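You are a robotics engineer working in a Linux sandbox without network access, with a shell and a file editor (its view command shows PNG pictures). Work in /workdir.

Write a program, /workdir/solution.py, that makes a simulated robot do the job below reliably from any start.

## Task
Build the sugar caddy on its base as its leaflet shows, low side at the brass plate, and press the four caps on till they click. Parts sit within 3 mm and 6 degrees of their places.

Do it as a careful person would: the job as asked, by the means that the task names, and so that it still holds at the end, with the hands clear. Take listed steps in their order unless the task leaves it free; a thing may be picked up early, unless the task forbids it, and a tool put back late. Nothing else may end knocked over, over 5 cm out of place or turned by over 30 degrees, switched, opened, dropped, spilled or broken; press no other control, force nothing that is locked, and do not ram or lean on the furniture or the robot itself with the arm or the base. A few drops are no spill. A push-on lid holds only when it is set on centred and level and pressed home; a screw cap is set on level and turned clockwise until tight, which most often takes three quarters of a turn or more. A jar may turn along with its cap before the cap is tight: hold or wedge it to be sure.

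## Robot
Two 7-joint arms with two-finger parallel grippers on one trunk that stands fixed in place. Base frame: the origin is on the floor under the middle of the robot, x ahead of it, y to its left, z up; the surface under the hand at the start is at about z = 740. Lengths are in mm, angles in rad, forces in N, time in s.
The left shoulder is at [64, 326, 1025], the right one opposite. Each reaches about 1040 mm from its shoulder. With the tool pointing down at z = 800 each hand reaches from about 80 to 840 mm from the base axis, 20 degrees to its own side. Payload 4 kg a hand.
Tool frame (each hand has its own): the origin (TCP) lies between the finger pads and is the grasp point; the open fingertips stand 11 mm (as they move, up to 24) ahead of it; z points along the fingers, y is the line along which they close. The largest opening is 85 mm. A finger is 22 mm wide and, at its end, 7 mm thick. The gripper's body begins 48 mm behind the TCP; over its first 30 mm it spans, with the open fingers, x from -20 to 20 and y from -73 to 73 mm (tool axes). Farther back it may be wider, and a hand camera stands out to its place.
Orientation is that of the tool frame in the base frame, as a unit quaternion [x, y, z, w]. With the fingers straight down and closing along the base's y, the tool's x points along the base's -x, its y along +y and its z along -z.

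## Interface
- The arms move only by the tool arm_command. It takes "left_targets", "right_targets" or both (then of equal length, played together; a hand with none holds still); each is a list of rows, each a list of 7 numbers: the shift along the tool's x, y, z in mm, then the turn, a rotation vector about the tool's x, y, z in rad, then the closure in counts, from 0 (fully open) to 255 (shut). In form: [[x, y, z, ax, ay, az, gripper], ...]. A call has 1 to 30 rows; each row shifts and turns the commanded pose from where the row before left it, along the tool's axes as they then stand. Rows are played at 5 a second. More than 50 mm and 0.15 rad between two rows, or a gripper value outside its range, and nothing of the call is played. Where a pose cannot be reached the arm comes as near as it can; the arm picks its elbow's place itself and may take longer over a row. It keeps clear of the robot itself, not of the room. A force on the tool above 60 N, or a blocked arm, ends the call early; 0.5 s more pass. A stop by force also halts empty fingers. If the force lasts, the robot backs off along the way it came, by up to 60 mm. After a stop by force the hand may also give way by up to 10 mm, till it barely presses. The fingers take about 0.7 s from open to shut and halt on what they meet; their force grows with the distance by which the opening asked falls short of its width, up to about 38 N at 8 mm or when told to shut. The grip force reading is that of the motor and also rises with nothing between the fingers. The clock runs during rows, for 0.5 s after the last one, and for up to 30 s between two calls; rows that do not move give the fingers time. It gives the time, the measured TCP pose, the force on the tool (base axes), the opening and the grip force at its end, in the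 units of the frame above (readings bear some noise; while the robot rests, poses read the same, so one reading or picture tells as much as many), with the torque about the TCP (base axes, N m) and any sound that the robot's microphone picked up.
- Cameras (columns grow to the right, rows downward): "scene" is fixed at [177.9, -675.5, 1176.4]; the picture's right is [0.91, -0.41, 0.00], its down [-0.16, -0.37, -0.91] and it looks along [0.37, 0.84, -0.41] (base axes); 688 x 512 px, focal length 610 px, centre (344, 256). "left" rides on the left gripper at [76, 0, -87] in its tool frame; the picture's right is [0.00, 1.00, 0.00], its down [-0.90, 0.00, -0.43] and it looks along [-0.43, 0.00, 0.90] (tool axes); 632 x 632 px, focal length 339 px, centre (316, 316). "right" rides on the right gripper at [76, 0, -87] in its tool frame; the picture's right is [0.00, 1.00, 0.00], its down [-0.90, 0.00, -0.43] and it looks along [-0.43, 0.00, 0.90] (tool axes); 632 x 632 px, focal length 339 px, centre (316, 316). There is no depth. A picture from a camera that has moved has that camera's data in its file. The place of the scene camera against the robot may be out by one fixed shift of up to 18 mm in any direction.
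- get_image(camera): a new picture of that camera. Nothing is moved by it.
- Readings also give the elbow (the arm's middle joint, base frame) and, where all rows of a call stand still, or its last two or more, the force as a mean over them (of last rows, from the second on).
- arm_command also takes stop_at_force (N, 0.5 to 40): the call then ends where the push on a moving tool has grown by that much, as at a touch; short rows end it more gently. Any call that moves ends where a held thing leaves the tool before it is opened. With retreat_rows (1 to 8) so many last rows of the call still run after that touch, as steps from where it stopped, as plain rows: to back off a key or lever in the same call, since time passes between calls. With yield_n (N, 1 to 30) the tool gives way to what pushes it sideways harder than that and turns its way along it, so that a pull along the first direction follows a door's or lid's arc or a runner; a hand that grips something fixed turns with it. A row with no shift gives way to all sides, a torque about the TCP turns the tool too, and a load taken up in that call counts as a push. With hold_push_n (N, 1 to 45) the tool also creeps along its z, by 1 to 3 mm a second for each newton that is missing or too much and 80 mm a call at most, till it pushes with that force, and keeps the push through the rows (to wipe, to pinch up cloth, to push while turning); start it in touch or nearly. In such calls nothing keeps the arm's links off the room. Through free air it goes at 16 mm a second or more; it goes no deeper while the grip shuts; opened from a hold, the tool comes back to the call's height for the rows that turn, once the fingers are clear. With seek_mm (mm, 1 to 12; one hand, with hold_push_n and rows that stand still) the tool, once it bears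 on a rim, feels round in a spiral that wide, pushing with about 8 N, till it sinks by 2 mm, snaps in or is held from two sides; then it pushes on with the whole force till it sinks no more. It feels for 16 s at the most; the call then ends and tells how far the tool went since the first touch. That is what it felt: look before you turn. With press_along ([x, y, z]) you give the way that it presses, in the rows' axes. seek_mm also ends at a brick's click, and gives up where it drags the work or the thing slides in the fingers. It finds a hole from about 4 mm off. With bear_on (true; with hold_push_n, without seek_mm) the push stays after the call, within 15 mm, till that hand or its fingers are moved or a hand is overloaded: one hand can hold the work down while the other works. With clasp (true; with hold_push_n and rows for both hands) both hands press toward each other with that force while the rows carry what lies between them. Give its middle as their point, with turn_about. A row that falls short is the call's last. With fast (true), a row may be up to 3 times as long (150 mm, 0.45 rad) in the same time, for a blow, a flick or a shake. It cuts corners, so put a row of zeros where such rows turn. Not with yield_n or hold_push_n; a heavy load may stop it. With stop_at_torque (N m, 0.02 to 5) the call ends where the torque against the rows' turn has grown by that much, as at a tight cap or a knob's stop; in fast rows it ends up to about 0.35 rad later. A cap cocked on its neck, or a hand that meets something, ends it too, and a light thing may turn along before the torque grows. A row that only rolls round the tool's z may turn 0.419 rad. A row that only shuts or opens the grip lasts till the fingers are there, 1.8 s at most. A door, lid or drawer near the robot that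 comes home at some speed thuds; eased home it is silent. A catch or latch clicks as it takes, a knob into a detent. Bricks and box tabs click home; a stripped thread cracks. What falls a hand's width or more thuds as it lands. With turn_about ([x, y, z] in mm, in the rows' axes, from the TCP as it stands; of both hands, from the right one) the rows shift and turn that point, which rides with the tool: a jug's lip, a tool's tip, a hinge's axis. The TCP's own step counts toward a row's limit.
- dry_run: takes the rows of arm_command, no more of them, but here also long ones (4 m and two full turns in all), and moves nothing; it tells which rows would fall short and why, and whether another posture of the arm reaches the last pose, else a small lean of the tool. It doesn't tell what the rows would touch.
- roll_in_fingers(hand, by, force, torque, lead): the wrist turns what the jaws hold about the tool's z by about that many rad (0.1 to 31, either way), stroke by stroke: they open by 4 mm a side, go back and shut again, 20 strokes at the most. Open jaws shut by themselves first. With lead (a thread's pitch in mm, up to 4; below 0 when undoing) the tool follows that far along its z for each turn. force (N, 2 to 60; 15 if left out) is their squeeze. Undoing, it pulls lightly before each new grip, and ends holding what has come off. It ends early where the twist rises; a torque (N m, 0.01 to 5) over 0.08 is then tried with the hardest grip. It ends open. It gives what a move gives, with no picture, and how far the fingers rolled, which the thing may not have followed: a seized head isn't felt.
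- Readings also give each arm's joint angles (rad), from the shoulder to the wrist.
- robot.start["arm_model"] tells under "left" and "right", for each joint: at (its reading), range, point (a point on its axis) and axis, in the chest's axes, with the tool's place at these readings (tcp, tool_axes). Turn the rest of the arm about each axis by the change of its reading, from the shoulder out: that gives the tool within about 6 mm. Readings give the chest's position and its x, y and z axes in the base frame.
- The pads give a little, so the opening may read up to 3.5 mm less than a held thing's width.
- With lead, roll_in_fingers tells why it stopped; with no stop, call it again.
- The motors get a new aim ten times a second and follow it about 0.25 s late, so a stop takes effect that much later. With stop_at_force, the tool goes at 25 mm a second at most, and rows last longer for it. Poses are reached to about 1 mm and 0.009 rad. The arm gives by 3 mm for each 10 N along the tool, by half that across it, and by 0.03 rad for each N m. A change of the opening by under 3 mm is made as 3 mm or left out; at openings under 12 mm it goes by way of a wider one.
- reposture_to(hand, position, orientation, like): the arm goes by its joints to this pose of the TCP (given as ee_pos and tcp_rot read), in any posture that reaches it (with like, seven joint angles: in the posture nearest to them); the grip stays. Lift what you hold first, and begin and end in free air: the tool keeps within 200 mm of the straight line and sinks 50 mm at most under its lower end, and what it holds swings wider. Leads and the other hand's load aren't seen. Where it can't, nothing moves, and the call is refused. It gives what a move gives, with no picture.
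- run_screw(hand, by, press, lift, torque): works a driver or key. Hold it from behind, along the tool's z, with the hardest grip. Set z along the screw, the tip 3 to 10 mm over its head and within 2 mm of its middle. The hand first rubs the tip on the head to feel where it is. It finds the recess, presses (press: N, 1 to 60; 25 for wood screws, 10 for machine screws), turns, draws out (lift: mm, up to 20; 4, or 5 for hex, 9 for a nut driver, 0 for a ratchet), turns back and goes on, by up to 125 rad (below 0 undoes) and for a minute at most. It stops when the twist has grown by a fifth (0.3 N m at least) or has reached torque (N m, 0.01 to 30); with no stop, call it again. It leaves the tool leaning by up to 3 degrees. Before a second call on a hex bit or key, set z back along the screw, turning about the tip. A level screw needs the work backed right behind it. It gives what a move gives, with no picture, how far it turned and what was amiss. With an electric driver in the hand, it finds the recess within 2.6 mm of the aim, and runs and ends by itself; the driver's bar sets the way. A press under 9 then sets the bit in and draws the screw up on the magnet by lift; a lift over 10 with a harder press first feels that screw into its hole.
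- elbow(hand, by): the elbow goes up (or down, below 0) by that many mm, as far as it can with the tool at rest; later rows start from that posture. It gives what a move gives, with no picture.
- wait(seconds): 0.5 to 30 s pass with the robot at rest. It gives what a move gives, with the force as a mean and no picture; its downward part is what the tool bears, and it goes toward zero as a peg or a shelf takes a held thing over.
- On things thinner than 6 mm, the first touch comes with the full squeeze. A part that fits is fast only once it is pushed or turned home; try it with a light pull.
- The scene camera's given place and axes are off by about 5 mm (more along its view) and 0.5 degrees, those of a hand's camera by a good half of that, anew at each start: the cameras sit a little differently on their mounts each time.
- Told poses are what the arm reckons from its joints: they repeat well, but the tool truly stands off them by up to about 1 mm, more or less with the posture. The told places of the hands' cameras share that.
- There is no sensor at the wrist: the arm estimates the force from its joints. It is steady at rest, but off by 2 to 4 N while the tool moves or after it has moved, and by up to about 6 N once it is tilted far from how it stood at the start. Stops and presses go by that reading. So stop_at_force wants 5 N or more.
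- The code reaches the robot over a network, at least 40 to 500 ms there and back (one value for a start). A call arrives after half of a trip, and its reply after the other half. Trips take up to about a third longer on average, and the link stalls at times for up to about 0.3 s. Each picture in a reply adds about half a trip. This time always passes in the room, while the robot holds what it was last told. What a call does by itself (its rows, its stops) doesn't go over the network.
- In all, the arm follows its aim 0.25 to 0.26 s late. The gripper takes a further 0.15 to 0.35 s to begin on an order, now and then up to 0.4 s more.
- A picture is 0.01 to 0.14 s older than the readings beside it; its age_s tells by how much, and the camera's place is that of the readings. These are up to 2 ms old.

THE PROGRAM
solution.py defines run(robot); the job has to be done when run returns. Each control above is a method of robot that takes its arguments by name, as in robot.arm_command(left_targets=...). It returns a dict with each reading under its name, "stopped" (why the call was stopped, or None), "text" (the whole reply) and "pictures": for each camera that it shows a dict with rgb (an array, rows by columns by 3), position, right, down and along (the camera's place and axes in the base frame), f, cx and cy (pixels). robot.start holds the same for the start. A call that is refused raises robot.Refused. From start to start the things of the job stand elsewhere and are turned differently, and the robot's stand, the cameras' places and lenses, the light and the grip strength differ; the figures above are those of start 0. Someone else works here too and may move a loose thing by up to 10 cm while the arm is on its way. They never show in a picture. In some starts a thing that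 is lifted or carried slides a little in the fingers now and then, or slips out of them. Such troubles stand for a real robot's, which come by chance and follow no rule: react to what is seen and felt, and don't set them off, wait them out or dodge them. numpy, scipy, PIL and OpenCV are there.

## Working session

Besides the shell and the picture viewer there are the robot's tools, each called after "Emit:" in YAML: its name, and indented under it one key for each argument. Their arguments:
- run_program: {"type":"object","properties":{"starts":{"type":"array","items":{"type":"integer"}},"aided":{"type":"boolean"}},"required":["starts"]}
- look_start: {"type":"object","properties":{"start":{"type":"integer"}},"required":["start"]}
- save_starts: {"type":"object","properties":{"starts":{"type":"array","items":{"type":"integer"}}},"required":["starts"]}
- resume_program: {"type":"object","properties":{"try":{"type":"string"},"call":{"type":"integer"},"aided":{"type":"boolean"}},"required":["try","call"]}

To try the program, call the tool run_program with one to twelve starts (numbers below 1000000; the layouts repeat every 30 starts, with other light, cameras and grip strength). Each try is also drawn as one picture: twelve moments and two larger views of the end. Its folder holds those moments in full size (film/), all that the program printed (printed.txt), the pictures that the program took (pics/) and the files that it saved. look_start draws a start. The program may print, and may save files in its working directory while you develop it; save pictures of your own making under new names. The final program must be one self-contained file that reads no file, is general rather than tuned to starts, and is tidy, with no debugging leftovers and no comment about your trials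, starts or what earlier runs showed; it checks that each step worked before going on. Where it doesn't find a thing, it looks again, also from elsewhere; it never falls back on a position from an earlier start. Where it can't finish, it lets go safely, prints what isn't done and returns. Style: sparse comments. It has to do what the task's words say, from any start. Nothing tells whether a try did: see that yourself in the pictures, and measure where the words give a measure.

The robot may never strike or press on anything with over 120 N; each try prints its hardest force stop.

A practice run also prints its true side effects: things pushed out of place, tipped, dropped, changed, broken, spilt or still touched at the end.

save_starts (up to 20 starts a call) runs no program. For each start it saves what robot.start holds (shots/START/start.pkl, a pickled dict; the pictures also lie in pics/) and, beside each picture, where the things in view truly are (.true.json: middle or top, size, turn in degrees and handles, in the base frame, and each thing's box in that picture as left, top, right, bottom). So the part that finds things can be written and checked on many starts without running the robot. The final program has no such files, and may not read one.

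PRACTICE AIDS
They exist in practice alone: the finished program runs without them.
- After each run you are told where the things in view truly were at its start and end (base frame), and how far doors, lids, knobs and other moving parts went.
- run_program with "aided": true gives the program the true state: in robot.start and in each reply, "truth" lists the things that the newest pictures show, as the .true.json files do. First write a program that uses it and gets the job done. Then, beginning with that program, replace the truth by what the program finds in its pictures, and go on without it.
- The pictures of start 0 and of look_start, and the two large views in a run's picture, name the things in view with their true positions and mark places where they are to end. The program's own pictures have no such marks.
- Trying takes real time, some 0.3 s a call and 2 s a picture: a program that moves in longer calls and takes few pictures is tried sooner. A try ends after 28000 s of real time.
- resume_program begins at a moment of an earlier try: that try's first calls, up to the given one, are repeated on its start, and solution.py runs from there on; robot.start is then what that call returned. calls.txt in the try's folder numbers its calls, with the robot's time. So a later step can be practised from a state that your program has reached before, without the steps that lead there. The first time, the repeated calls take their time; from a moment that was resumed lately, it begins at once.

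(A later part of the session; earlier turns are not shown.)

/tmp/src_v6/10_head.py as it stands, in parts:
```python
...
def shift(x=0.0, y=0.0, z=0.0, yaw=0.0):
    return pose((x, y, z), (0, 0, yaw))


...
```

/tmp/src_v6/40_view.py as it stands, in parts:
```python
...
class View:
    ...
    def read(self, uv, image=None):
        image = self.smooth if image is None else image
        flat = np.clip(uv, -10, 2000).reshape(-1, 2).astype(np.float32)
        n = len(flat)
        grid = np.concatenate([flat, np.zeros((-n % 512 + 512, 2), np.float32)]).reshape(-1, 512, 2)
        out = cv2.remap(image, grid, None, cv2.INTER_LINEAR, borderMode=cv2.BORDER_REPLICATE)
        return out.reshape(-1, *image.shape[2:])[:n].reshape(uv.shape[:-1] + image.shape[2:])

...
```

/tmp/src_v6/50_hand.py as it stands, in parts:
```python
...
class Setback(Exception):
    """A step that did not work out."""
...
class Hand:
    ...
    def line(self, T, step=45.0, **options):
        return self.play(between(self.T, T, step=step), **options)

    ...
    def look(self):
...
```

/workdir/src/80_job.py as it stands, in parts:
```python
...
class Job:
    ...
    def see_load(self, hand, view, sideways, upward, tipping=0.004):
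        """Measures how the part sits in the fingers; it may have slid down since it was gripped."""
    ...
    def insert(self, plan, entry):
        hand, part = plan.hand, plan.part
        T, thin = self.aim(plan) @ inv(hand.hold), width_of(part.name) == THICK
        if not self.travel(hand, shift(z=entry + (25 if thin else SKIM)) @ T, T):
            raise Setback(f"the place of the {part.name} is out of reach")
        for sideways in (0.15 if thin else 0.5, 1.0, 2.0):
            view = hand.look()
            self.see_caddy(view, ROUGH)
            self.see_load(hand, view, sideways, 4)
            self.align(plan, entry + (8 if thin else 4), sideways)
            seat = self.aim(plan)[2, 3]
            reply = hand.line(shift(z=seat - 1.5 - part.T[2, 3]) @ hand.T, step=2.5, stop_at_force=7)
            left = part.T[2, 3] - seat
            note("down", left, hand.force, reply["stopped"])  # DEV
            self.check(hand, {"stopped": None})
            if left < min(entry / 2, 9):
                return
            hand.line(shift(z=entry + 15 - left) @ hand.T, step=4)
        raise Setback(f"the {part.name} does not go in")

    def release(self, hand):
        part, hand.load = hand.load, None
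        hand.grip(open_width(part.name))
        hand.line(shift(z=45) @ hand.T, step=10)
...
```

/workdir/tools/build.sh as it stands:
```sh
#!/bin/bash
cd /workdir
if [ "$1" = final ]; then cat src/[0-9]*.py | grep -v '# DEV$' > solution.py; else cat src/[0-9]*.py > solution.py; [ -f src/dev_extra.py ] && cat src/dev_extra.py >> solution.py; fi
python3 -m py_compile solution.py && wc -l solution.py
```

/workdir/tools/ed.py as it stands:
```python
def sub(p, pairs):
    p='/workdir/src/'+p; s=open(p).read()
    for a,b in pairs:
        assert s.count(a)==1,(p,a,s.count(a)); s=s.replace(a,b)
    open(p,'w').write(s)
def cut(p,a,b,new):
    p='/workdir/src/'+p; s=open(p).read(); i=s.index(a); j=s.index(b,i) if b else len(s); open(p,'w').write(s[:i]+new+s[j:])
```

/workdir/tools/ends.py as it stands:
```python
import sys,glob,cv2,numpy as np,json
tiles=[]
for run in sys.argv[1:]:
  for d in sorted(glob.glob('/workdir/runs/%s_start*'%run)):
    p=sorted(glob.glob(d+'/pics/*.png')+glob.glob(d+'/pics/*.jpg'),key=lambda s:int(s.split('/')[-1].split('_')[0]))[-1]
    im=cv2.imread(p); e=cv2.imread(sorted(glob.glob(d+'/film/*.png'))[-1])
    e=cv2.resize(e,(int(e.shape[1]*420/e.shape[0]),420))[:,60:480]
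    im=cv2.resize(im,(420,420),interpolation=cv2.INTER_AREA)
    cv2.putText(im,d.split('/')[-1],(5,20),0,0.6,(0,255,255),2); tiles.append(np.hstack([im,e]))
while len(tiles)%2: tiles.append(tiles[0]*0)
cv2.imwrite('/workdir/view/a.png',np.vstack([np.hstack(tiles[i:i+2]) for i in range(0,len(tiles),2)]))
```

View /workdir/view/a.png

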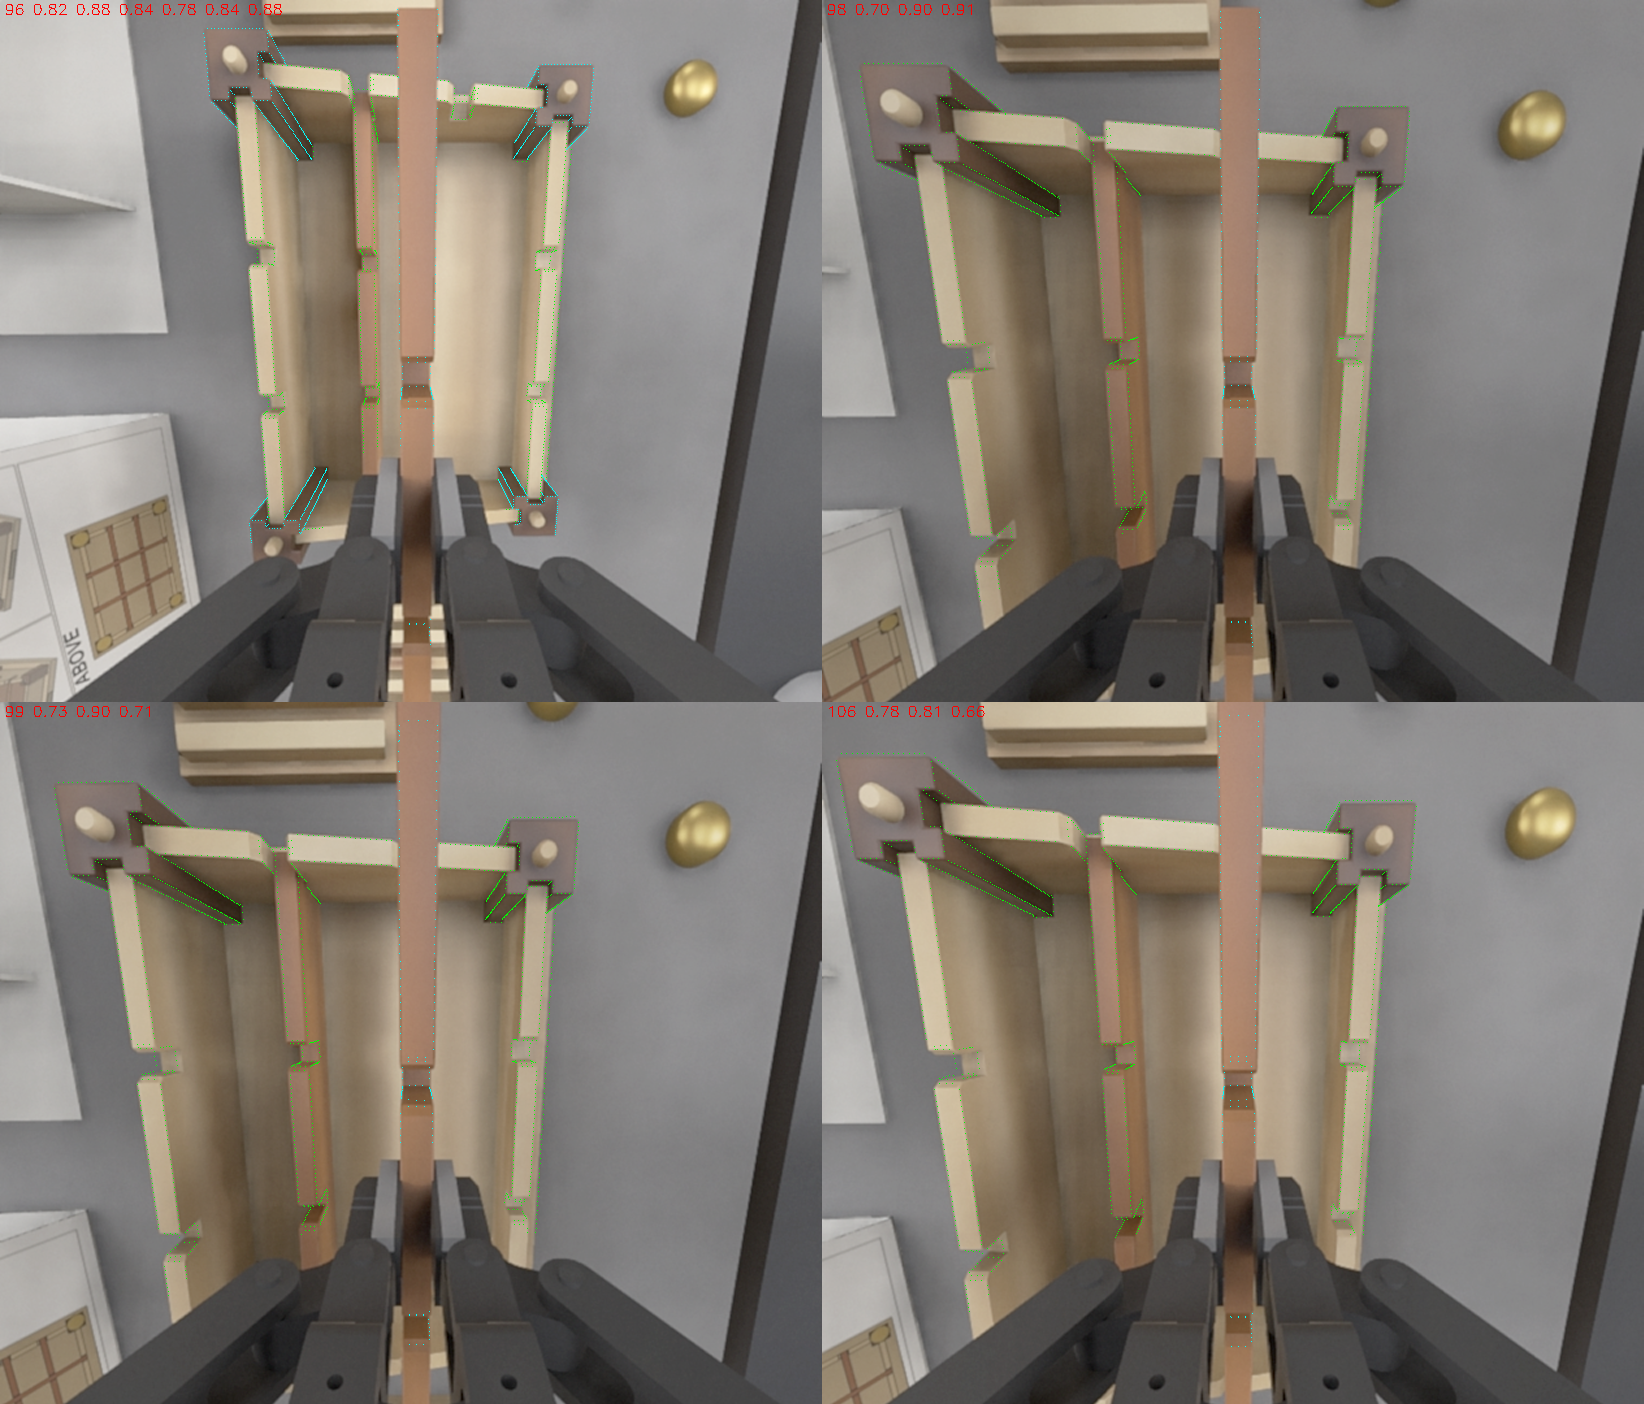

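```bash
cd /workdir; cat > /tmp/e.py <<'EOF'
exec(open('tools/ed.py').read())
sub('80_job.py',[("""            hand.line(shift(z=entry + 15 - left) @ hand.T, step=4)
""","""            hand.line(shift(z=entry + 15 - left) @ hand.T, step=4)
            if thin:
                self.see_load(hand, hand.look(), 2, 8, 0.1)
                if part.T[2, 2] < np.cos(0.025):
                    raise Setback(f"the {part.name} caught on an edge and tipped in the fingers")
""")])
EOF
python3 /tmp/e.py; tools/build.sh; cp -r src /tmp/src_v7
```

```text
2248 solution.py
```

Emit:
run_program:
  starts: [23,24,25,26,27,28,29]

```text
start 23: the program ran to its end; ended at 850 s after 582 calls; force stops 0; side effects: none; picture: runs/046_start23/film.png
truly, at the start (base frame, mm): caddy base middle [587.0, 88.0, 750.0], turned -92.0 degrees; short post middle [373.0, 157.0, 776.0], turned 134.0 degrees; short post middle [407.0, -81.0, 776.0], turned -85.0 degrees; tall post middle [390.0, 366.0, 792.0], turned -20.0 degrees; tall post middle [391.0, 247.0, 792.0], turned 78.0 degrees; low front board middle [555.0, 462.0, 775.0], turned 0.0 degrees; tall back board middle [555.0, 366.0, 791.0], turned 0.0 degrees; long divider middle [555.0, 414.0, 777.0], turned 0.0 degrees; long divider middle [555.0, 318.0, 777.0], turned 0.0 degrees; sloped end board middle [610.0, -118.0, 790.0], turned 0.0 degrees; sloped end board middle [610.0, -214.0, 790.0], turned 0.0 degrees; sloped divider middle [610.0, -166.0, 791.0], turned 0.0 degrees; sloped divider middle [610.0, -262.0, 791.0], turned 0.0 degrees; brass post cap middle [374.0, -165.0, 747.0], turned 84.0 degrees; brass post cap middle [445.0, -253.0, 747.0], turned -82.0 degrees; brass post cap middle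 [510.0, -212.0, 747.0], turned -8.0 degrees
truly, at the end (base frame, mm): caddy base middle [587.0, 87.0, 750.0], turned -92.0 degrees; short post middle [513.0, 208.0, 784.0], turned -92.0 degrees; short post middle [506.0, -28.0, 784.0], turned -2.0 degrees; tall post middle [669.0, 203.0, 800.0], turned 178.0 degrees; tall post middle [662.0, -33.0, 800.0], turned 88.0 degrees; low front board middle [510.0, 90.0, 783.0], turned -92.0 degrees; tall back board middle [666.0, 85.0, 799.0], turned -92.0 degrees; long divider middle [562.0, 88.0, 785.0], turned -92.0 degrees; long divider middle [614.0, 86.0, 785.0], turned -92.0 degrees; sloped end board middle [591.0, 206.0, 798.0], turned -2.0 degrees; sloped end board middle [584.0, -31.0, 798.0], turned -2.0 degrees; sloped divider middle [587.0, 48.0, 799.0], turned -2.0 degrees; sloped divider middle [589.0, 126.0, 799.0], turned -2.0 degrees; brass post cap middle [506.0, -28.0, 819.0], turned -98.0 degrees; brass post cap middle [513.0, 208.0, 819.0], turned -23.0 degrees; brass post cap middle [662.0, -33.0, 851.0], turned 80.0 degrees
Setback: the tall post faces another way

start 24: the program ran to its end; ended at 826 s after 604 calls; force stops 0; side effects: none; picture: runs/046_start24/film.png
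truly, at the start (base frame, mm): caddy base middle [452.0, 131.0, 750.0], turned -92.0 degrees; short post middle [220.0, 162.0, 776.0], turned 71.0 degrees; short post middle [321.0, -53.0, 776.0], turned 137.0 degrees; tall post middle [287.0, 226.0, 792.0], turned -128.0 degrees; tall post middle [255.0, 99.0, 792.0], turned 164.0 degrees; low front board middle [405.0, 462.0, 775.0], turned 0.0 degrees; tall back board middle [405.0, 366.0, 791.0], turned 0.0 degrees; long divider middle [405.0, 414.0, 777.0], turned 0.0 degrees; long divider middle [405.0, 318.0, 777.0], turned 0.0 degrees; sloped end board middle [460.0, -118.0, 790.0], turned 0.0 degrees; sloped end board middle [460.0, -214.0, 790.0], turned 0.0 degrees; sloped divider middle [460.0, -166.0, 791.0], turned 0.0 degrees; sloped divider middle [460.0, -262.0, 791.0], turned 0.0 degrees; brass post cap middle [250.0, -142.0, 747.0], turned 125.0 degrees; brass post cap middle [254.0, -244.0, 747.0], turned 1.0 degrees; brass post cap middle [316.0, -231.0, 747.0], turned 68.0 degrees
truly, at the end (base frame, mm): caddy base middle [452.0, 131.0, 750.0], turned -92.0 degrees; short post middle [370.0, 16.0, 784.0], turned -2.0 degrees; short post middle [378.0, 252.0, 784.0], turned -92.0 degrees; tall post middle [526.0, 11.0, 800.0], turned 88.0 degrees; tall post middle [534.0, 247.0, 800.0], turned 178.0 degrees; low front board middle [374.0, 134.0, 783.0], turned -92.0 degrees; tall back board middle [530.0, 129.0, 799.0], turned -92.0 degrees; long divider middle [479.0, 131.0, 785.0], turned 88.0 degrees; long divider middle [427.0, 133.0, 785.0], turned -92.0 degrees; sloped end board middle [456.0, 250.0, 798.0], turned -2.0 degrees; sloped end board middle [448.0, 13.0, 798.0], turned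 -2.0 degrees; sloped divider middle [454.0, 171.0, 799.0], turned -2.0 degrees; sloped divider middle [451.0, 93.0, 799.0], turned -2.0 degrees; brass post cap middle [378.0, 252.0, 819.0], turned -57.0 degrees; brass post cap middle [370.0, 16.0, 819.0], turned -1.0 degrees; brass post cap middle [526.0, 11.0, 851.0], turned -113.0 degrees
Setback: the cap is not where it was

start 25: the program ran to its end; ended at 1455 s after 891 calls; force stops 0; side effects: none; picture: runs/046_start25/film.png
truly, at the start (base frame, mm): caddy base middle [475.0, 91.0, 750.0], turned -90.0 degrees; short post middle [319.0, 273.0, 776.0], turned -133.0 degrees; short post middle [307.0, -317.0, 776.0], turned -137.0 degrees; tall post middle [484.0, 278.0, 792.0], turned 53.0 degrees; tall post middle [293.0, -21.0, 792.0], turned 96.0 degrees; low front board middle [405.0, 462.0, 775.0], turned 0.0 degrees; tall back board middle [405.0, 366.0, 791.0], turned 0.0 degrees; long divider middle [405.0, 414.0, 777.0], turned 0.0 degrees; long divider middle [405.0, 318.0, 777.0], turned 0.0 degrees; sloped end board middle [460.0, -118.0, 790.0], turned 0.0 degrees; sloped end board middle [460.0, -214.0, 790.0], turned 0.0 degrees; sloped divider middle [460.0, -166.0, 791.0], turned 0.0 degrees; sloped divider middle [460.0, -262.0, 791.0], turned 0.0 degrees; brass post cap middle [270.0, -101.0, 747.0], turned -15.0 degrees; brass post cap middle [227.0, -253.0, 747.0], turned 73.0 degrees; brass post cap middle [327.0, -183.0, 747.0], turned -71.0 degrees
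truly, at the end (base frame, mm): caddy base middle [475.0, 91.0, 750.0], turned -90.0 degrees; short post middle [397.0, 209.0, 784.0], turned -89.0 degrees; short post middle [397.0, -27.0, 784.0], turned -1.0 degrees; tall post middle [553.0, 208.0, 800.0], turned 180.0 degrees; tall post middle [553.0, -28.0, 800.0], turned 90.0 degrees; low front board middle [397.0, 90.0, 783.0], turned -90.0 degrees; tall back board middle [553.0, 90.0, 799.0], turned -90.0 degrees; long divider middle [502.0, 90.0, 785.0], turned -90.0 degrees; long divider middle [450.0, 90.0, 785.0], turned -90.0 degrees; sloped end board middle [475.0, -28.0, 798.0], turned 0.0 degrees; sloped end board middle [476.0, 209.0, 798.0], turned 0.0 degrees; sloped divider middle [476.0, 51.0, 799.0], turned 0.0 degrees; sloped divider middle [476.0, 129.0, 799.0], turned 0.0 degrees; brass post cap middle [397.0, 209.0, 819.0], turned 165.0 degrees; brass post cap middle [397.0, -27.0, 819.0], turned 103.0 degrees; brass post cap middle [553.0, 208.0, 851.0], turned 168.0 degrees
Setback: the tall post slipped out of the fingers
Setback: the cap slipped out of the fingers
Setback: the cap slipped out of the fingers
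Setback: the cap slipped out of the fingers
Setback: a cap lies upside down
Setback: the cap slipped out of the fingers

start 26: the program ran to its end; ended at 858 s after 570 calls; force stops 0; side effects: none; picture: runs/046_start26/film.png
truly, at the start (base frame, mm): caddy base middle [459.0, -13.0, 750.0], turned -95.0 degrees; short post middle [405.0, -204.0, 776.0], turned -33.0 degrees; short post middle [264.0, -87.0, 776.0], turned 120.0 degrees; tall post middle [272.0, 170.0, 792.0], turned 81.0 degrees; tall post middle [251.0, 22.0, 792.0], turned -108.0 degrees; low front board middle [455.0, 312.0, 775.0], turned 0.0 degrees; tall back board middle [455.0, 216.0, 791.0], turned 0.0 degrees; long divider middle [455.0, 264.0, 777.0], turned 0.0 degrees; long divider middle [455.0, 168.0, 777.0], turned 0.0 degrees; sloped end board middle [510.0, -268.0, 790.0], turned 0.0 degrees; sloped end board middle [510.0, -364.0, 790.0], turned 0.0 degrees; sloped divider middle [510.0, -316.0, 791.0], turned 0.0 degrees; sloped divider middle [510.0, -412.0, 791.0], turned 0.0 degrees; brass post cap middle [277.0, -174.0, 747.0], turned -43.0 degrees; brass post cap middle [282.0, -361.0, 747.0], turned 17.0 degrees; brass post cap middle [284.0, -283.0, 747.0], turned 107.0 degrees
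truly, at the end (base frame, mm): caddy base middle [459.0, -13.0, 750.0], turned -95.0 degrees; short post middle [371.0, -123.0, 784.0], turned -5.0 degrees; short post middle [393.0, 112.0, 784.0], turned -95.0 degrees; tall post middle [548.0, 98.0, 800.0], turned 175.0 degrees; tall post middle [526.0, -137.0, 800.0], turned 84.0 degrees; low front board middle [382.0, -6.0, 783.0], turned -96.0 degrees; tall back board middle [538.0, -20.0, 799.0], turned 85.0 degrees; long divider middle [434.0, -11.0, 785.0], turned 85.0 degrees; long divider middle [486.0, -16.0, 785.0], turned 85.0 degrees; sloped end board middle [449.0, -131.0, 798.0], turned -5.0 degrees; sloped end board middle [471.0, 105.0, 798.0], turned -5.0 degrees; sloped divider middle [457.0, -52.0, 799.0], turned -5.0 degrees; sloped divider middle [464.0, 26.0, 799.0], turned -5.0 degrees; brass post cap middle [393.0, 112.0, 819.0], turned 137.0 degrees; brass post cap middle [371.0, -123.0, 819.0], turned 71.0 degrees; brass post cap middle [548.0, 98.0, 851.0], turned -79.0 degrees
Setback: the cap slipped out of the fingers

start 27: the program ran to its end; ended at 1239 s after 934 calls; force stops 0; side effects: none; picture: runs/046_start27/film.png
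truly, at the start (base frame, mm): caddy base middle [436.0, 129.0, 750.0], turned -80.0 degrees; short post middle [343.0, -67.0, 776.0], turned 60.0 degrees; short post middle [269.0, 17.0, 776.0], turned 112.0 degrees; tall post middle [218.0, 211.0, 792.0], turned -161.0 degrees; tall post middle [246.0, 310.0, 792.0], turned 127.0 degrees; low front board middle [405.0, 462.0, 775.0], turned 0.0 degrees; tall back board middle [405.0, 366.0, 791.0], turned 0.0 degrees; long divider middle [405.0, 414.0, 777.0], turned 0.0 degrees; long divider middle [405.0, 318.0, 777.0], turned 0.0 degrees; sloped end board middle [460.0, -118.0, 790.0], turned 0.0 degrees; sloped end board middle [460.0, -214.0, 790.0], turned 0.0 degrees; sloped divider middle [460.0, -166.0, 791.0], turned 0.0 degrees; sloped divider middle [460.0, -262.0, 791.0], turned 0.0 degrees; brass post cap middle [287.0, -106.0, 747.0], turned -62.0 degrees; brass post cap middle [299.0, -183.0, 747.0], turned 32.0 degrees; brass post cap middle [223.0, -123.0, 747.0], turned 112.0 degrees
truly, at the end (base frame, mm): caddy base middle [436.0, 130.0, 750.0], turned -80.0 degrees; short post middle [379.0, 0.0, 784.0], turned 10.0 degrees; short post middle [339.0, 232.0, 784.0], turned -80.0 degrees; tall post middle [493.0, 259.0, 800.0], turned -170.0 degrees; tall post middle [533.0, 26.0, 800.0], turned 100.0 degrees; low front board middle [359.0, 116.0, 783.0], turned 100.0 degrees; tall back board middle [513.0, 143.0, 799.0], turned -80.0 degrees; long divider middle [462.0, 135.0, 785.0], turned 100.0 degrees; long divider middle [411.0, 126.0, 785.0], turned 100.0 degrees; sloped end board middle [416.0, 246.0, 798.0], turned 10.0 degrees; sloped end board middle [457.0, 13.0, 798.0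], turned 10.0 degrees; sloped divider middle [443.0, 91.0, 799.0], turned 10.0 degrees; sloped divider middle [430.0, 168.0, 799.0], turned 10.0 degrees; brass post cap middle [339.0, 232.0, 819.0], turned 127.0 degrees; brass post cap middle [379.0, 0.0, 819.0], turned 42.0 degrees; brass post cap middle [533.0, 26.0, 851.0], turned -160.0 degrees
Setback: the front board slipped out of the fingers
Setback: the long divider slipped out of the fingers
Setback: the sloped divider caught on an edge and tipped in the fingers
Setback: the sloped divider caught on an edge and tipped in the fingers
Setback: the cap is not where it was

start 28: the program ran to its end; ended at 1271 s after 762 calls; force stops 0; side effects: none; picture: runs/046_start28/film.png
truly, at the start (base frame, mm): caddy base middle [572.0, 7.0, 750.0], turned -89.0 degrees; short post middle [372.0, -215.0, 776.0], turned -97.0 degrees; short post middle [395.0, -115.0, 776.0], turned -43.0 degrees; tall post middle [401.0, 71.0, 792.0], turned -40.0 degrees; tall post middle [487.0, -205.0, 792.0], turned -27.0 degrees; low front board middle [555.0, 362.0, 775.0], turned 0.0 degrees; tall back board middle [555.0, 266.0, 791.0], turned 0.0 degrees; long divider middle [555.0, 314.0, 777.0], turned 0.0 degrees; long divider middle [555.0, 218.0, 777.0], turned 0.0 degrees; sloped end board middle [610.0, -218.0, 790.0], turned 0.0 degrees; sloped end board middle [610.0, -314.0, 790.0], turned 0.0 degrees; sloped divider middle [610.0, -266.0, 791.0], turned 0.0 degrees; sloped divider middle [610.0, -362.0, 791.0], turned 0.0 degrees; brass post cap middle [488.0, -372.0, 747.0], turned 57.0 degrees; brass post cap middle [421.0, -281.0, 747.0], turned 88.0 degrees; brass post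 cap middle [482.0, -288.0, 747.0], turned -70.0 degrees
truly, at the end (base frame, mm): caddy base middle [573.0, 7.0, 750.0], turned -89.0 degrees; short post middle [496.0, -112.0, 784.0], turned 0.0 degrees; short post middle [493.0, 124.0, 784.0], turned -88.0 degrees; tall post middle [652.0, -110.0, 800.0], turned 91.0 degrees; tall post middle [650.0, 126.0, 800.0], turned -179.0 degrees; low front board middle [495.0, 7.0, 783.0], turned -89.0 degrees; tall back board middle [651.0, 8.0, 799.0], turned -89.0 degrees; long divider middle [547.0, 7.0, 785.0], turned -89.0 degrees; long divider middle [599.0, 7.0, 785.0], turned -89.0 degrees; sloped end board middle [575.0, -111.0, 798.0], turned 0.0 degrees; sloped end board middle [572.0, 125.0, 798.0], turned 1.0 degrees; sloped divider middle [574.0, -32.0, 799.0], turned 0.0 degrees; sloped divider middle [573.0, 46.0, 799.0], turned 0.0 degrees; brass post cap middle [496.0, -112.0, 819.0], turned 178.0 degrees; brass post cap middle [493.0, 124.0, 819.0], turned 30.0 degrees; brass post cap middle [652.0, -110.0, 851.0], turned 102.0 degrees
Setback: the tall post slipped out of the fingers
Setback: the tall post faces another way
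Setback: the cap is not where it was

start 29: the program ran to its end; ended at 1236 s after 724 calls; force stops 0; side effects: none; picture: runs/046_start29/film.png
truly, at the start (base frame, mm): caddy base middle [421.0, 34.0, 750.0], turned -92.0 degrees; short post middle [330.0, -247.0, 776.0], turned 30.0 degrees; tall post middle [221.0, 252.0, 792.0], turned 15.0 degrees; tall post middle [269.0, 172.0, 792.0], turned 157.0 degrees; low front board middle [405.0, 362.0, 775.0], turned 0.0 degrees; tall back board middle [405.0, 266.0, 791.0], turned 0.0 degrees; long divider middle [405.0, 314.0, 777.0], turned 0.0 degrees; long divider middle [405.0, 218.0, 777.0], turned 0.0 degrees; sloped end board middle [460.0, -218.0, 790.0], turned 0.0 degrees; sloped end board middle [460.0, -314.0, 790.0], turned 0.0 degrees; sloped divider middle [460.0, -266.0, 791.0], turned 0.0 degrees; sloped divider middle [460.0, -362.0, 791.0], turned 0.0 degrees; brass post cap middle [241.0, -320.0, 747.0], turned 97.0 degrees; brass post cap middle [326.0, -439.0, 747.0], turned -172.0 degrees; brass post cap middle [271.0, -217.0, 747.0], turned 75.0 degrees; brass post cap middle [295.0, -348.0, 747.0], turned -112.0 degrees
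truly, at the end (base frame, mm): caddy base middle [421.0, 34.0, 750.0], turned -92.0 degrees; short post middle [348.0, 155.0, 784.0], turned -92.0 degrees; short post middle [339.0, -81.0, 784.0], turned -3.0 degrees; tall post middle [495.0, -87.0, 800.0], turned 88.0 degrees; tall post middle [503.0, 149.0, 800.0], turned 178.0 degrees; low front board middle [344.0, 37.0, 783.0], turned -92.0 degrees; tall back board middle [500.0, 31.0, 799.0], turned 88.0 degrees; long divider middle [396.0, 35.0, 785.0], turned -92.0 degrees; long divider middle [448.0, 33.0, 785.0], turned 88.0 degrees; sloped end board middle [426.0, 152.0, 798.0], turned -2.0 degrees; sloped end board middle [418.0, -84.0, 798.0], turned -2.0 degrees; sloped divider middle [424.0, 73.0, 799.0], turned -2.0 degrees; sloped divider middle [421.0, -5.0, 799.0], turned -2.0 degrees; brass post cap middle [348.0, 155.0, 819.0], turned -175.0 degrees; brass post cap middle [339.0, -81.0, 819.0], turned -53.0 degrees; brass post cap middle [495.0, -87.0, 851.0], turned -108.0 degrees
Setback: the short post slipped out of the fingers
```

```bash
cd /workdir; python3 tools/ends.py 046; python3 - <<'EOF'
import cv2
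im=cv2.imread('/workdir/view/a.png'); cv2.imwrite('/workdir/view/a.png',cv2.resize(im,None,fx=.8,fy=.8,interpolation=cv2.INTER_AREA))
EOF
awk '/===== sloped divider/{n++} /===== cap/{exit} n>=1' runs/046_start27/log.txt | grep -v "EVENT\|load 15" | cut -c1-110 | head -110
```

```text
p133 c478 ===== sloped divider right 0.84 [459.92 -262.10 751.25] [39.30 0.00 0.00] 0.22
p134 c484 see 0.95 [-0.19 -0.85 0.22 | 0.1 0.2 1.1]
p135 c486 see 0.93 [-1.21 0.05 -0.23 | 0.0 0.0 0.2]
p135 c489 gripped sloped divider 8.90 [0.70 -0.70 0.70] [-0.62 -0.04 0.18 | -0.0 2.4 0.2]
p136 c490 load 0 0.92 75 [0.59 -0.05 0.13 | -0.1 1.4 -0.3]
p137 c496 caddy 0.92 2448 [1.44 1.63 1.49 | 2.5 -1.1 -0.2]
p137 c496 load 0 0.86 81 [-0.01 0.01 -2.47 | 0.3 -0.3 1.6]
p138 c499 caddy 0.93 2163 [0.39 0.07 1.70 | 1.8 0.1 -1.0]
p138 c499 load 0 0.89 89 [0.01 0.15 -3.11 | 0.6 -0.3 3.0]
p139 c501 caddy 0.93 2023 [-0.14 0.03 -0.15 | 0.4 0.1 -0.1]
p139 c501 load 0 0.88 81 [0.00 -0.10 -3.32 | -0.1 0.1 -0.4]
p139 c501 align [-0.10 -0.17 0.35 | 1.2 1.0 0.7]
p139 c502 down 24.35 [-1.20 1.40 -1.10] stopped in row 28 (right hand): the force on the tool changed by as mu
p140 c504 load 0 0.92 77 [-2.47 0.04 -0.64 | -0.2 -74.4 -0.9]
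p140 c504 SETBACK the sloped divider caught on an edge and tipped in the fingers
p141 c506 load 0 0.90 78 [-1.63 -0.04 0.48 | 0.1 -48.7 0.6]
p141 c506 aside 2.24 [459.92 -262.10 751.25] False
p142 c509 load 0 0.96 85 [-1.93 -0.05 -3.11 | 0.0 4.9 0.2]
p142 c511 set down [0.05 -0.13 2.04] [0.10 -0.10 1.50]
p145 c526 reposture right True [0.24 0.10 1.01]
p148 c536 base again 0.76
p148 c536 ===== sloped divider left 0.84 [460.03 -166.10 751.10] [39.30 0.00 0.00] 0.22
p149 c540 see 0.91 [-1.46 0.24 -0.01 | -0.0 -0.0 3.2]
p150 c542 see 0.91 [-1.03 0.02 -0.05 | 0.1 -0.2 0.4]
p150 c545 gripped sloped divider 8.90 [-1.00 1.60 1.60] [-0.23 0.37 0.99 | -3.9 4.4 -4.0]
p151 c546 load 0 0.87 76 [0.26 0.01 0.03 | 0.0 0.6 0.0]
p152 c552 caddy 0.86 2446 [0.29 0.25 1.64 | -1.5 3.1 -0.4]
p152 c552 load 0 0.82 77 [0.01 0.07 -2.56 | 0.0 -0.1 0.1]
p153 c555 caddy 0.84 2018 [0.21 0.02 1.20 | -3.8 1.8 0.3]
p153 c555 load 0 0.87 77 [0.00 -0.03 -0.66 | -0.1 0.0 -0.2]
p154 c557 caddy 0.85 1903 [0.25 -0.16 0.00 | -0.6 0.4 0.3]
p154 c557 load 0 0.85 76 [0.01 -0.04 -0.56 | -0.1 0.0 -0.2]
p154 c557 align [0.67 -0.09 -0.08 | 1.7 3.4 -1.3]
p155 c559 caddy 0.83 1917 [-0.17 0.11 0.07 | -0.0 0.1 0.2]
p155 c559 load 0 0.85 76 [0.01 -0.04 -0.57 | -0.0 0.0 -0.1]
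p155 c559 align [0.09 -0.59 0.16 | -6.7 -0.4 -1.4]
p156 c561 caddy 0.84 1912 [0.01 -0.03 -0.01 | -0.2 0.4 0.2]
p156 c561 load 0 0.86 77 [0.00 -0.03 -0.72 | -0.0 -0.0 -0.1]
p156 c561 align [-0.31 -0.80 0.38 | -6.3 -0.3 -1.2]
p157 c563 caddy 0.84 1911 [0.08 0.04 0.02 | -0.2 0.2 -0.1]
p157 c563 load 0 0.87 76 [0.00 -0.03 -0.93 | -0.0 0.1 -0.1]
p157 c563 align [0.21 -0.16 0.72 | -6.2 0.2 -1.4]
p157 c565 down 0.08 [-5.40 2.40 2.30] None
p158 c570 caddy 0.81 2610 [-0.39 0.27 1.82 | -1.8 5.1 -0.7]
p158 c570 placed sloped divider 0.00 0.90 213 [0.07 -0.17 -0.06 | -0.2 -1.8 3.4]
p158 c570 ===== sloped divider right 0.84 [459.71 -262.26 752.00] [-39.30 0.00 0.00] 0.22
p158 c573 reposture left True [-0.09 0.09 0.64]
p159 c577 see 0.95 [-0.28 -0.23 0.09 | 0.1 0.3 0.2]
p160 c579 see 0.96 [-0.29 0.22 0.52 | -0.0 0.2 1.5]
p160 c582 gripped sloped divider 8.90 [0.30 -1.00 0.10] [0.21 -0.16 0.16 | -1.8 -5.5 -4.2]
p161 c583 load 0 0.95 77 [0.25 -0.03 0.13 | -0.4 1.8 -2.2]
p162 c589 caddy 0.85 2608 [1.35 1.31 2.19 | -0.9 4.8 -0.0]
p162 c589 load 0 0.95 82 [-0.23 0.15 -0.75 | 0.2 -0.4 0.8]
p163 c592 caddy 0.83 2218 [-0.07 1.01 1.80 | 1.1 1.4 1.4]
p163 c592 load 0 0.90 78 [-0.00 0.07 -1.83 | -0.1 0.2 -0.4]
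p164 c594 caddy 0.82 2073 [0.05 -0.08 -0.26 | -0.1 0.2 -0.6]
p164 c594 load 0 0.93 77 [-0.07 0.01 -0.53 | -0.2 -0.0 -0.7]
p164 c594 align [-0.08 -0.12 -0.71 | -3.2 1.8 1.4]
p164 c595 down 19.61 [-1.70 -1.00 -0.30] stopped in row 30 (right hand): the force on the tool changed by as m
p165 c597 load 0 0.93 82 [-0.74 0.12 -3.00 | 0.1 21.6 0.6]
p166 c598 caddy 0.85 2156 [-0.19 -0.12 1.51 | -0.4 -2.5 0.1]
p166 c598 load 0 0.92 77 [-0.51 0.06 -1.56 | -0.1 0.1 -0.3]
p167 c600 caddy 0.83 2081 [-0.00 0.17 -0.14 | -0.1 -0.5 0.6]
p167 c600 load 0 0.93 77 [-0.48 0.05 -1.48 | -0.1 0.2 -0.3]
p167 c600 align [-0.56 -0.21 0.08 | -1.5 0.0 1.8]
p168 c602 caddy 0.83 2081 [0.20 -0.16 0.09 | 0.2 -0.1 -0.5]
p168 c602 load 0 0.92 77 [-0.53 0.04 -1.63 | -0.1 0.2 -0.5]
p168 c602 align [0.45 -0.29 0.13 | -2.5 0.1 1.5]
p169 c604 caddy 0.84 2080 [-0.06 -0.06 0.01 | -0.0 -0.0 0.4]
p169 c604 load 0 0.91 77 [-0.54 0.04 -1.66 | -0.1 0.2 -0.5]
p169 c604 align [0.21 -0.32 0.25 | -2.2 -0.2 2.4]
p169 c606 down 12.35 [-3.20 -0.40 0.50] stopped in row 3 (right hand): the force on the tool changed by as muc
p170 c608 load 0 0.93 83 [-0.74 0.10 -3.02 | 0.0 22.0 0.1]
p171 c609 caddy 0.85 2137 [-0.11 0.03 1.34 | -0.9 -6.8 -0.6]
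p171 c609 load 0 0.93 78 [-0.57 0.05 -1.71 | -0.1 0.3 -0.7]
p172 c611 caddy 0.84 2083 [-0.13 0.09 -0.20 | -0.0 -0.9 0.4]
p172 c611 load 0 0.93 78 [-0.58 0.05 -1.78 | -0.1 0.3 -0.7]
p172 c611 align [-0.04 0.37 0.75 | 2.2 3.1 1.6]
p173 c613 caddy 0.83 2083 [0.37 0.06 -0.15 | -0.3 -0.5 -0.1]
p173 c613 load 0 0.92 78 [-0.58 0.05 -1.76 | -0.1 0.2 -0.6]
p173 c613 align [0.59 -0.26 0.53 | 1.8 2.7 1.4]
p174 c615 caddy 0.84 2081 [-0.24 -0.12 0.17 | 0.1 -0.2 0.3]
p174 c615 load 0 0.92 79 [-0.60 0.05 -1.82 | -0.1 0.2 -0.5]
p174 c615 align [-0.03 -0.31 0.46 | 1.3 2.7 1.8]
p174 c617 down 11.14 [-1.40 -0.60 -1.70] stopped in row 4 (right hand): the force on the tool changed by as mu
p175 c619 load 0 0.93 78 [1.36 0.07 -2.84 | 0.1 -63.3 0.5]
p175 c619 SETBACK the sloped divider caught on an edge and tipped in the fingers
p176 c621 load 0 0.91 80 [1.16 0.12 -3.19 | 0.1 -67.1 0.6]
p176 c621 aside 2.40 [459.97 -214.10 751.17] False
p177 c624 load 0 0.91 87 [2.01 -0.15 -8.32 | 0.1 -2.6 0.6]
p177 c626 set down [0.58 0.76 2.32] [0.40 1.10 0.60]
p180 c641 reposture right True [0.25 0.11 1.03]
p183 c651 base again 0.78
p183 c651 ===== sloped divider right 0.84 [460.27 -214.51 752.00] [-39.30 0.00 0.00] 0.22
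p183 c654 reposture left True [-0.08 0.09 0.65]
p184 c658 see 0.96 [0.37 0.04 -0.02 | 0.0 0.1 2.7]
p185 c660 see 0.95 [0.56 0.12 0.15 | 0.0 0.3 -0.9]
p185 c663 gripped sloped divider 8.90 [0.50 1.00 0.00] [-0.76 0.69 0.59 | -3.9 0.4 -5.0]
p186 c664 load 0 0.95 80 [-0.38 0.09 -0.05 | -0.4 0.0 -2.2]
p187 c670 caddy 0.85 2546 [0.65 1.07 1.63 | 1.5 -3.8 -4.1]
p187 c670 load 0 0.95 81 [-0.14 0.06 -0.61 | 0.2 -0.5 1.1]
p188 c673 caddy 0.84 2232 [-0.13 0.71 0.96 | 1.0 -7.5 4.1]
p188 c673 load 0 0.90 77 [-0.01 -0.04 -1.37 | -0.1 0.2 -0.3]
p189 c675 caddy 0.84 2089 [0.30 0.08 0.03 | -0.4 -1.4 0.3]
p189 c675 load 0 0.93 77 [-0.06 -0.08 -0.37 | -0.1 0.0 -0.5]
p189 c675 align [-0.12 0.29 -0.85 | 2.0 3.0 4.7]
p190 c677 caddy 0.85 2088 [-0.01 -0.06 0.11 | -0.5 -1.7 -0.1]
p190 c677 load 0 0.93 77 [-0.06 -0.09 -0.34 | -0.1 0.0 -0.5]
p190 c677 align [-0.29 0.41 -0.68 | -0.5 2.3 -1.7]
p190 c679 down -0.92 [-3.90 -0.60 1.60] None
```

View /workdir/view/a.png

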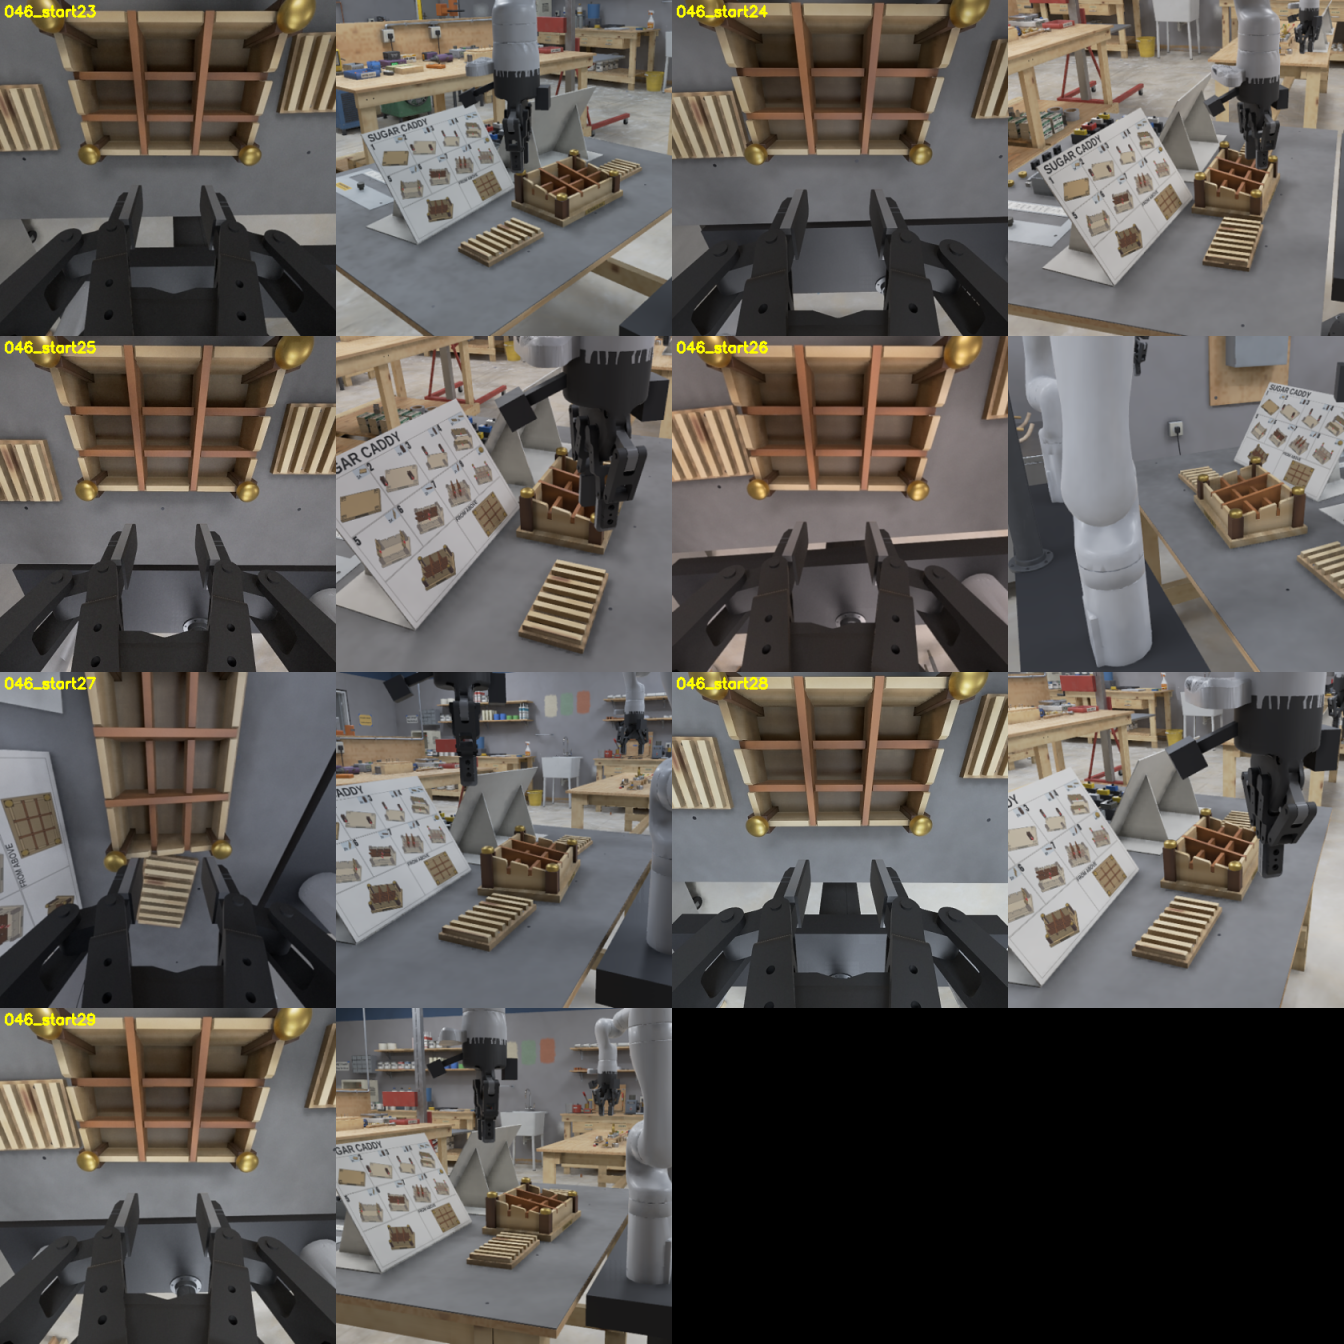

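```bash
cd /workdir; tools/build.sh final; awk 'length>120{print FILENAME":"NR": "length}' solution.py; python3 -m pyflakes solution.py 2>&1 | head; grep -c '"""' solution.py; grep -n '#' solution.py; python3 - <<'EOF'
import ast,collections
t=ast.parse(open('/workdir/solution.py').read())
for f in ast.walk(t):
    if isinstance(f,ast.FunctionDef):
        st={n.id for n in ast.walk(f) if isinstance(n,ast.Name) and isinstance(n.ctx,ast.Store)}|{a.arg for a in f.args.args}
        ld={n.id for n in ast.walk(f) if isinstance(n,ast.Name) and isinstance(n.ctx,ast.Load)}
        u=st-ld-{'_','self'}
        if u: print('unused',f.name,u)
names=collections.Counter([n.id for n in ast.walk(t) if isinstance(n,ast.Name) and isinstance(n.ctx,ast.Load)]+[n.attr for n in ast.walk(t) if isinstance(n,ast.Attribute) and isinstance(n.ctx,ast.Load)])
for n in ast.walk(t):
    if isinstance(n,(ast.FunctionDef,ast.ClassDef)) and not names[n.name] and not n.name.startswith('__'): print('never used',n.name)
    if isinstance(n,ast.Attribute) and isinstance(n.ctx,ast.Store) and not names[n.attr]: print('attr never read',n.attr)
for n in t.body:
    if isinstance(n,ast.Assign):
        for m in ast.walk(n):
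            if isinstance(m,ast.Name) and isinstance(m.ctx,ast.Store) and not names[m.id]: print('const never used',m.id)
EOF
```

```text
2160 solution.py
solution.py:990: 122
solution.py:1276: 122
solution.py:1308: 123
solution.py:1615: 121
solution.py:1979: 121
solution.py:2002: 127
solution.py:2022: 126
python3.13: No module named pyflakes
120
16:# ---------------------------------------------------------------- poses
68:# ---------------------------------------------------------------- shapes
192:# ---------------------------------------------------------------- the kit
280:# The leaflet's steps: a part, its places on the base (the plate is at -y), and the height at which it enters.
292:# ---------------------------------------------------------------- pictures and edge fitting
475:# ---------------------------------------------------------------- the hands
686:# ---------------------------------------------------------------- finding things
872:# ---------------------------------------------------------------- finding a part that has fallen
1062:# ---------------------------------------------------------------- choosing a hand and a grasp
1267:# ---------------------------------------------------------------- taking up a part that has fallen
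1362:# ---------------------------------------------------------------- the job
1397:    # ------------------------------------------------------------ moving
1452:    # ------------------------------------------------------------ finding the kit
1624:    # ------------------------------------------------------------ close looks
1662:    # ------------------------------------------------------------ handling
1851:    # ------------------------------------------------------------ the steps
1964:    # ------------------------------------------------------------ fallen parts
2062:    # ------------------------------------------------------------ keeping at it
unused outline {'eye'}
unused insert {'reply'}
unused pull_off {'fit'}
unused put_aside {'cost'}
never used run
```

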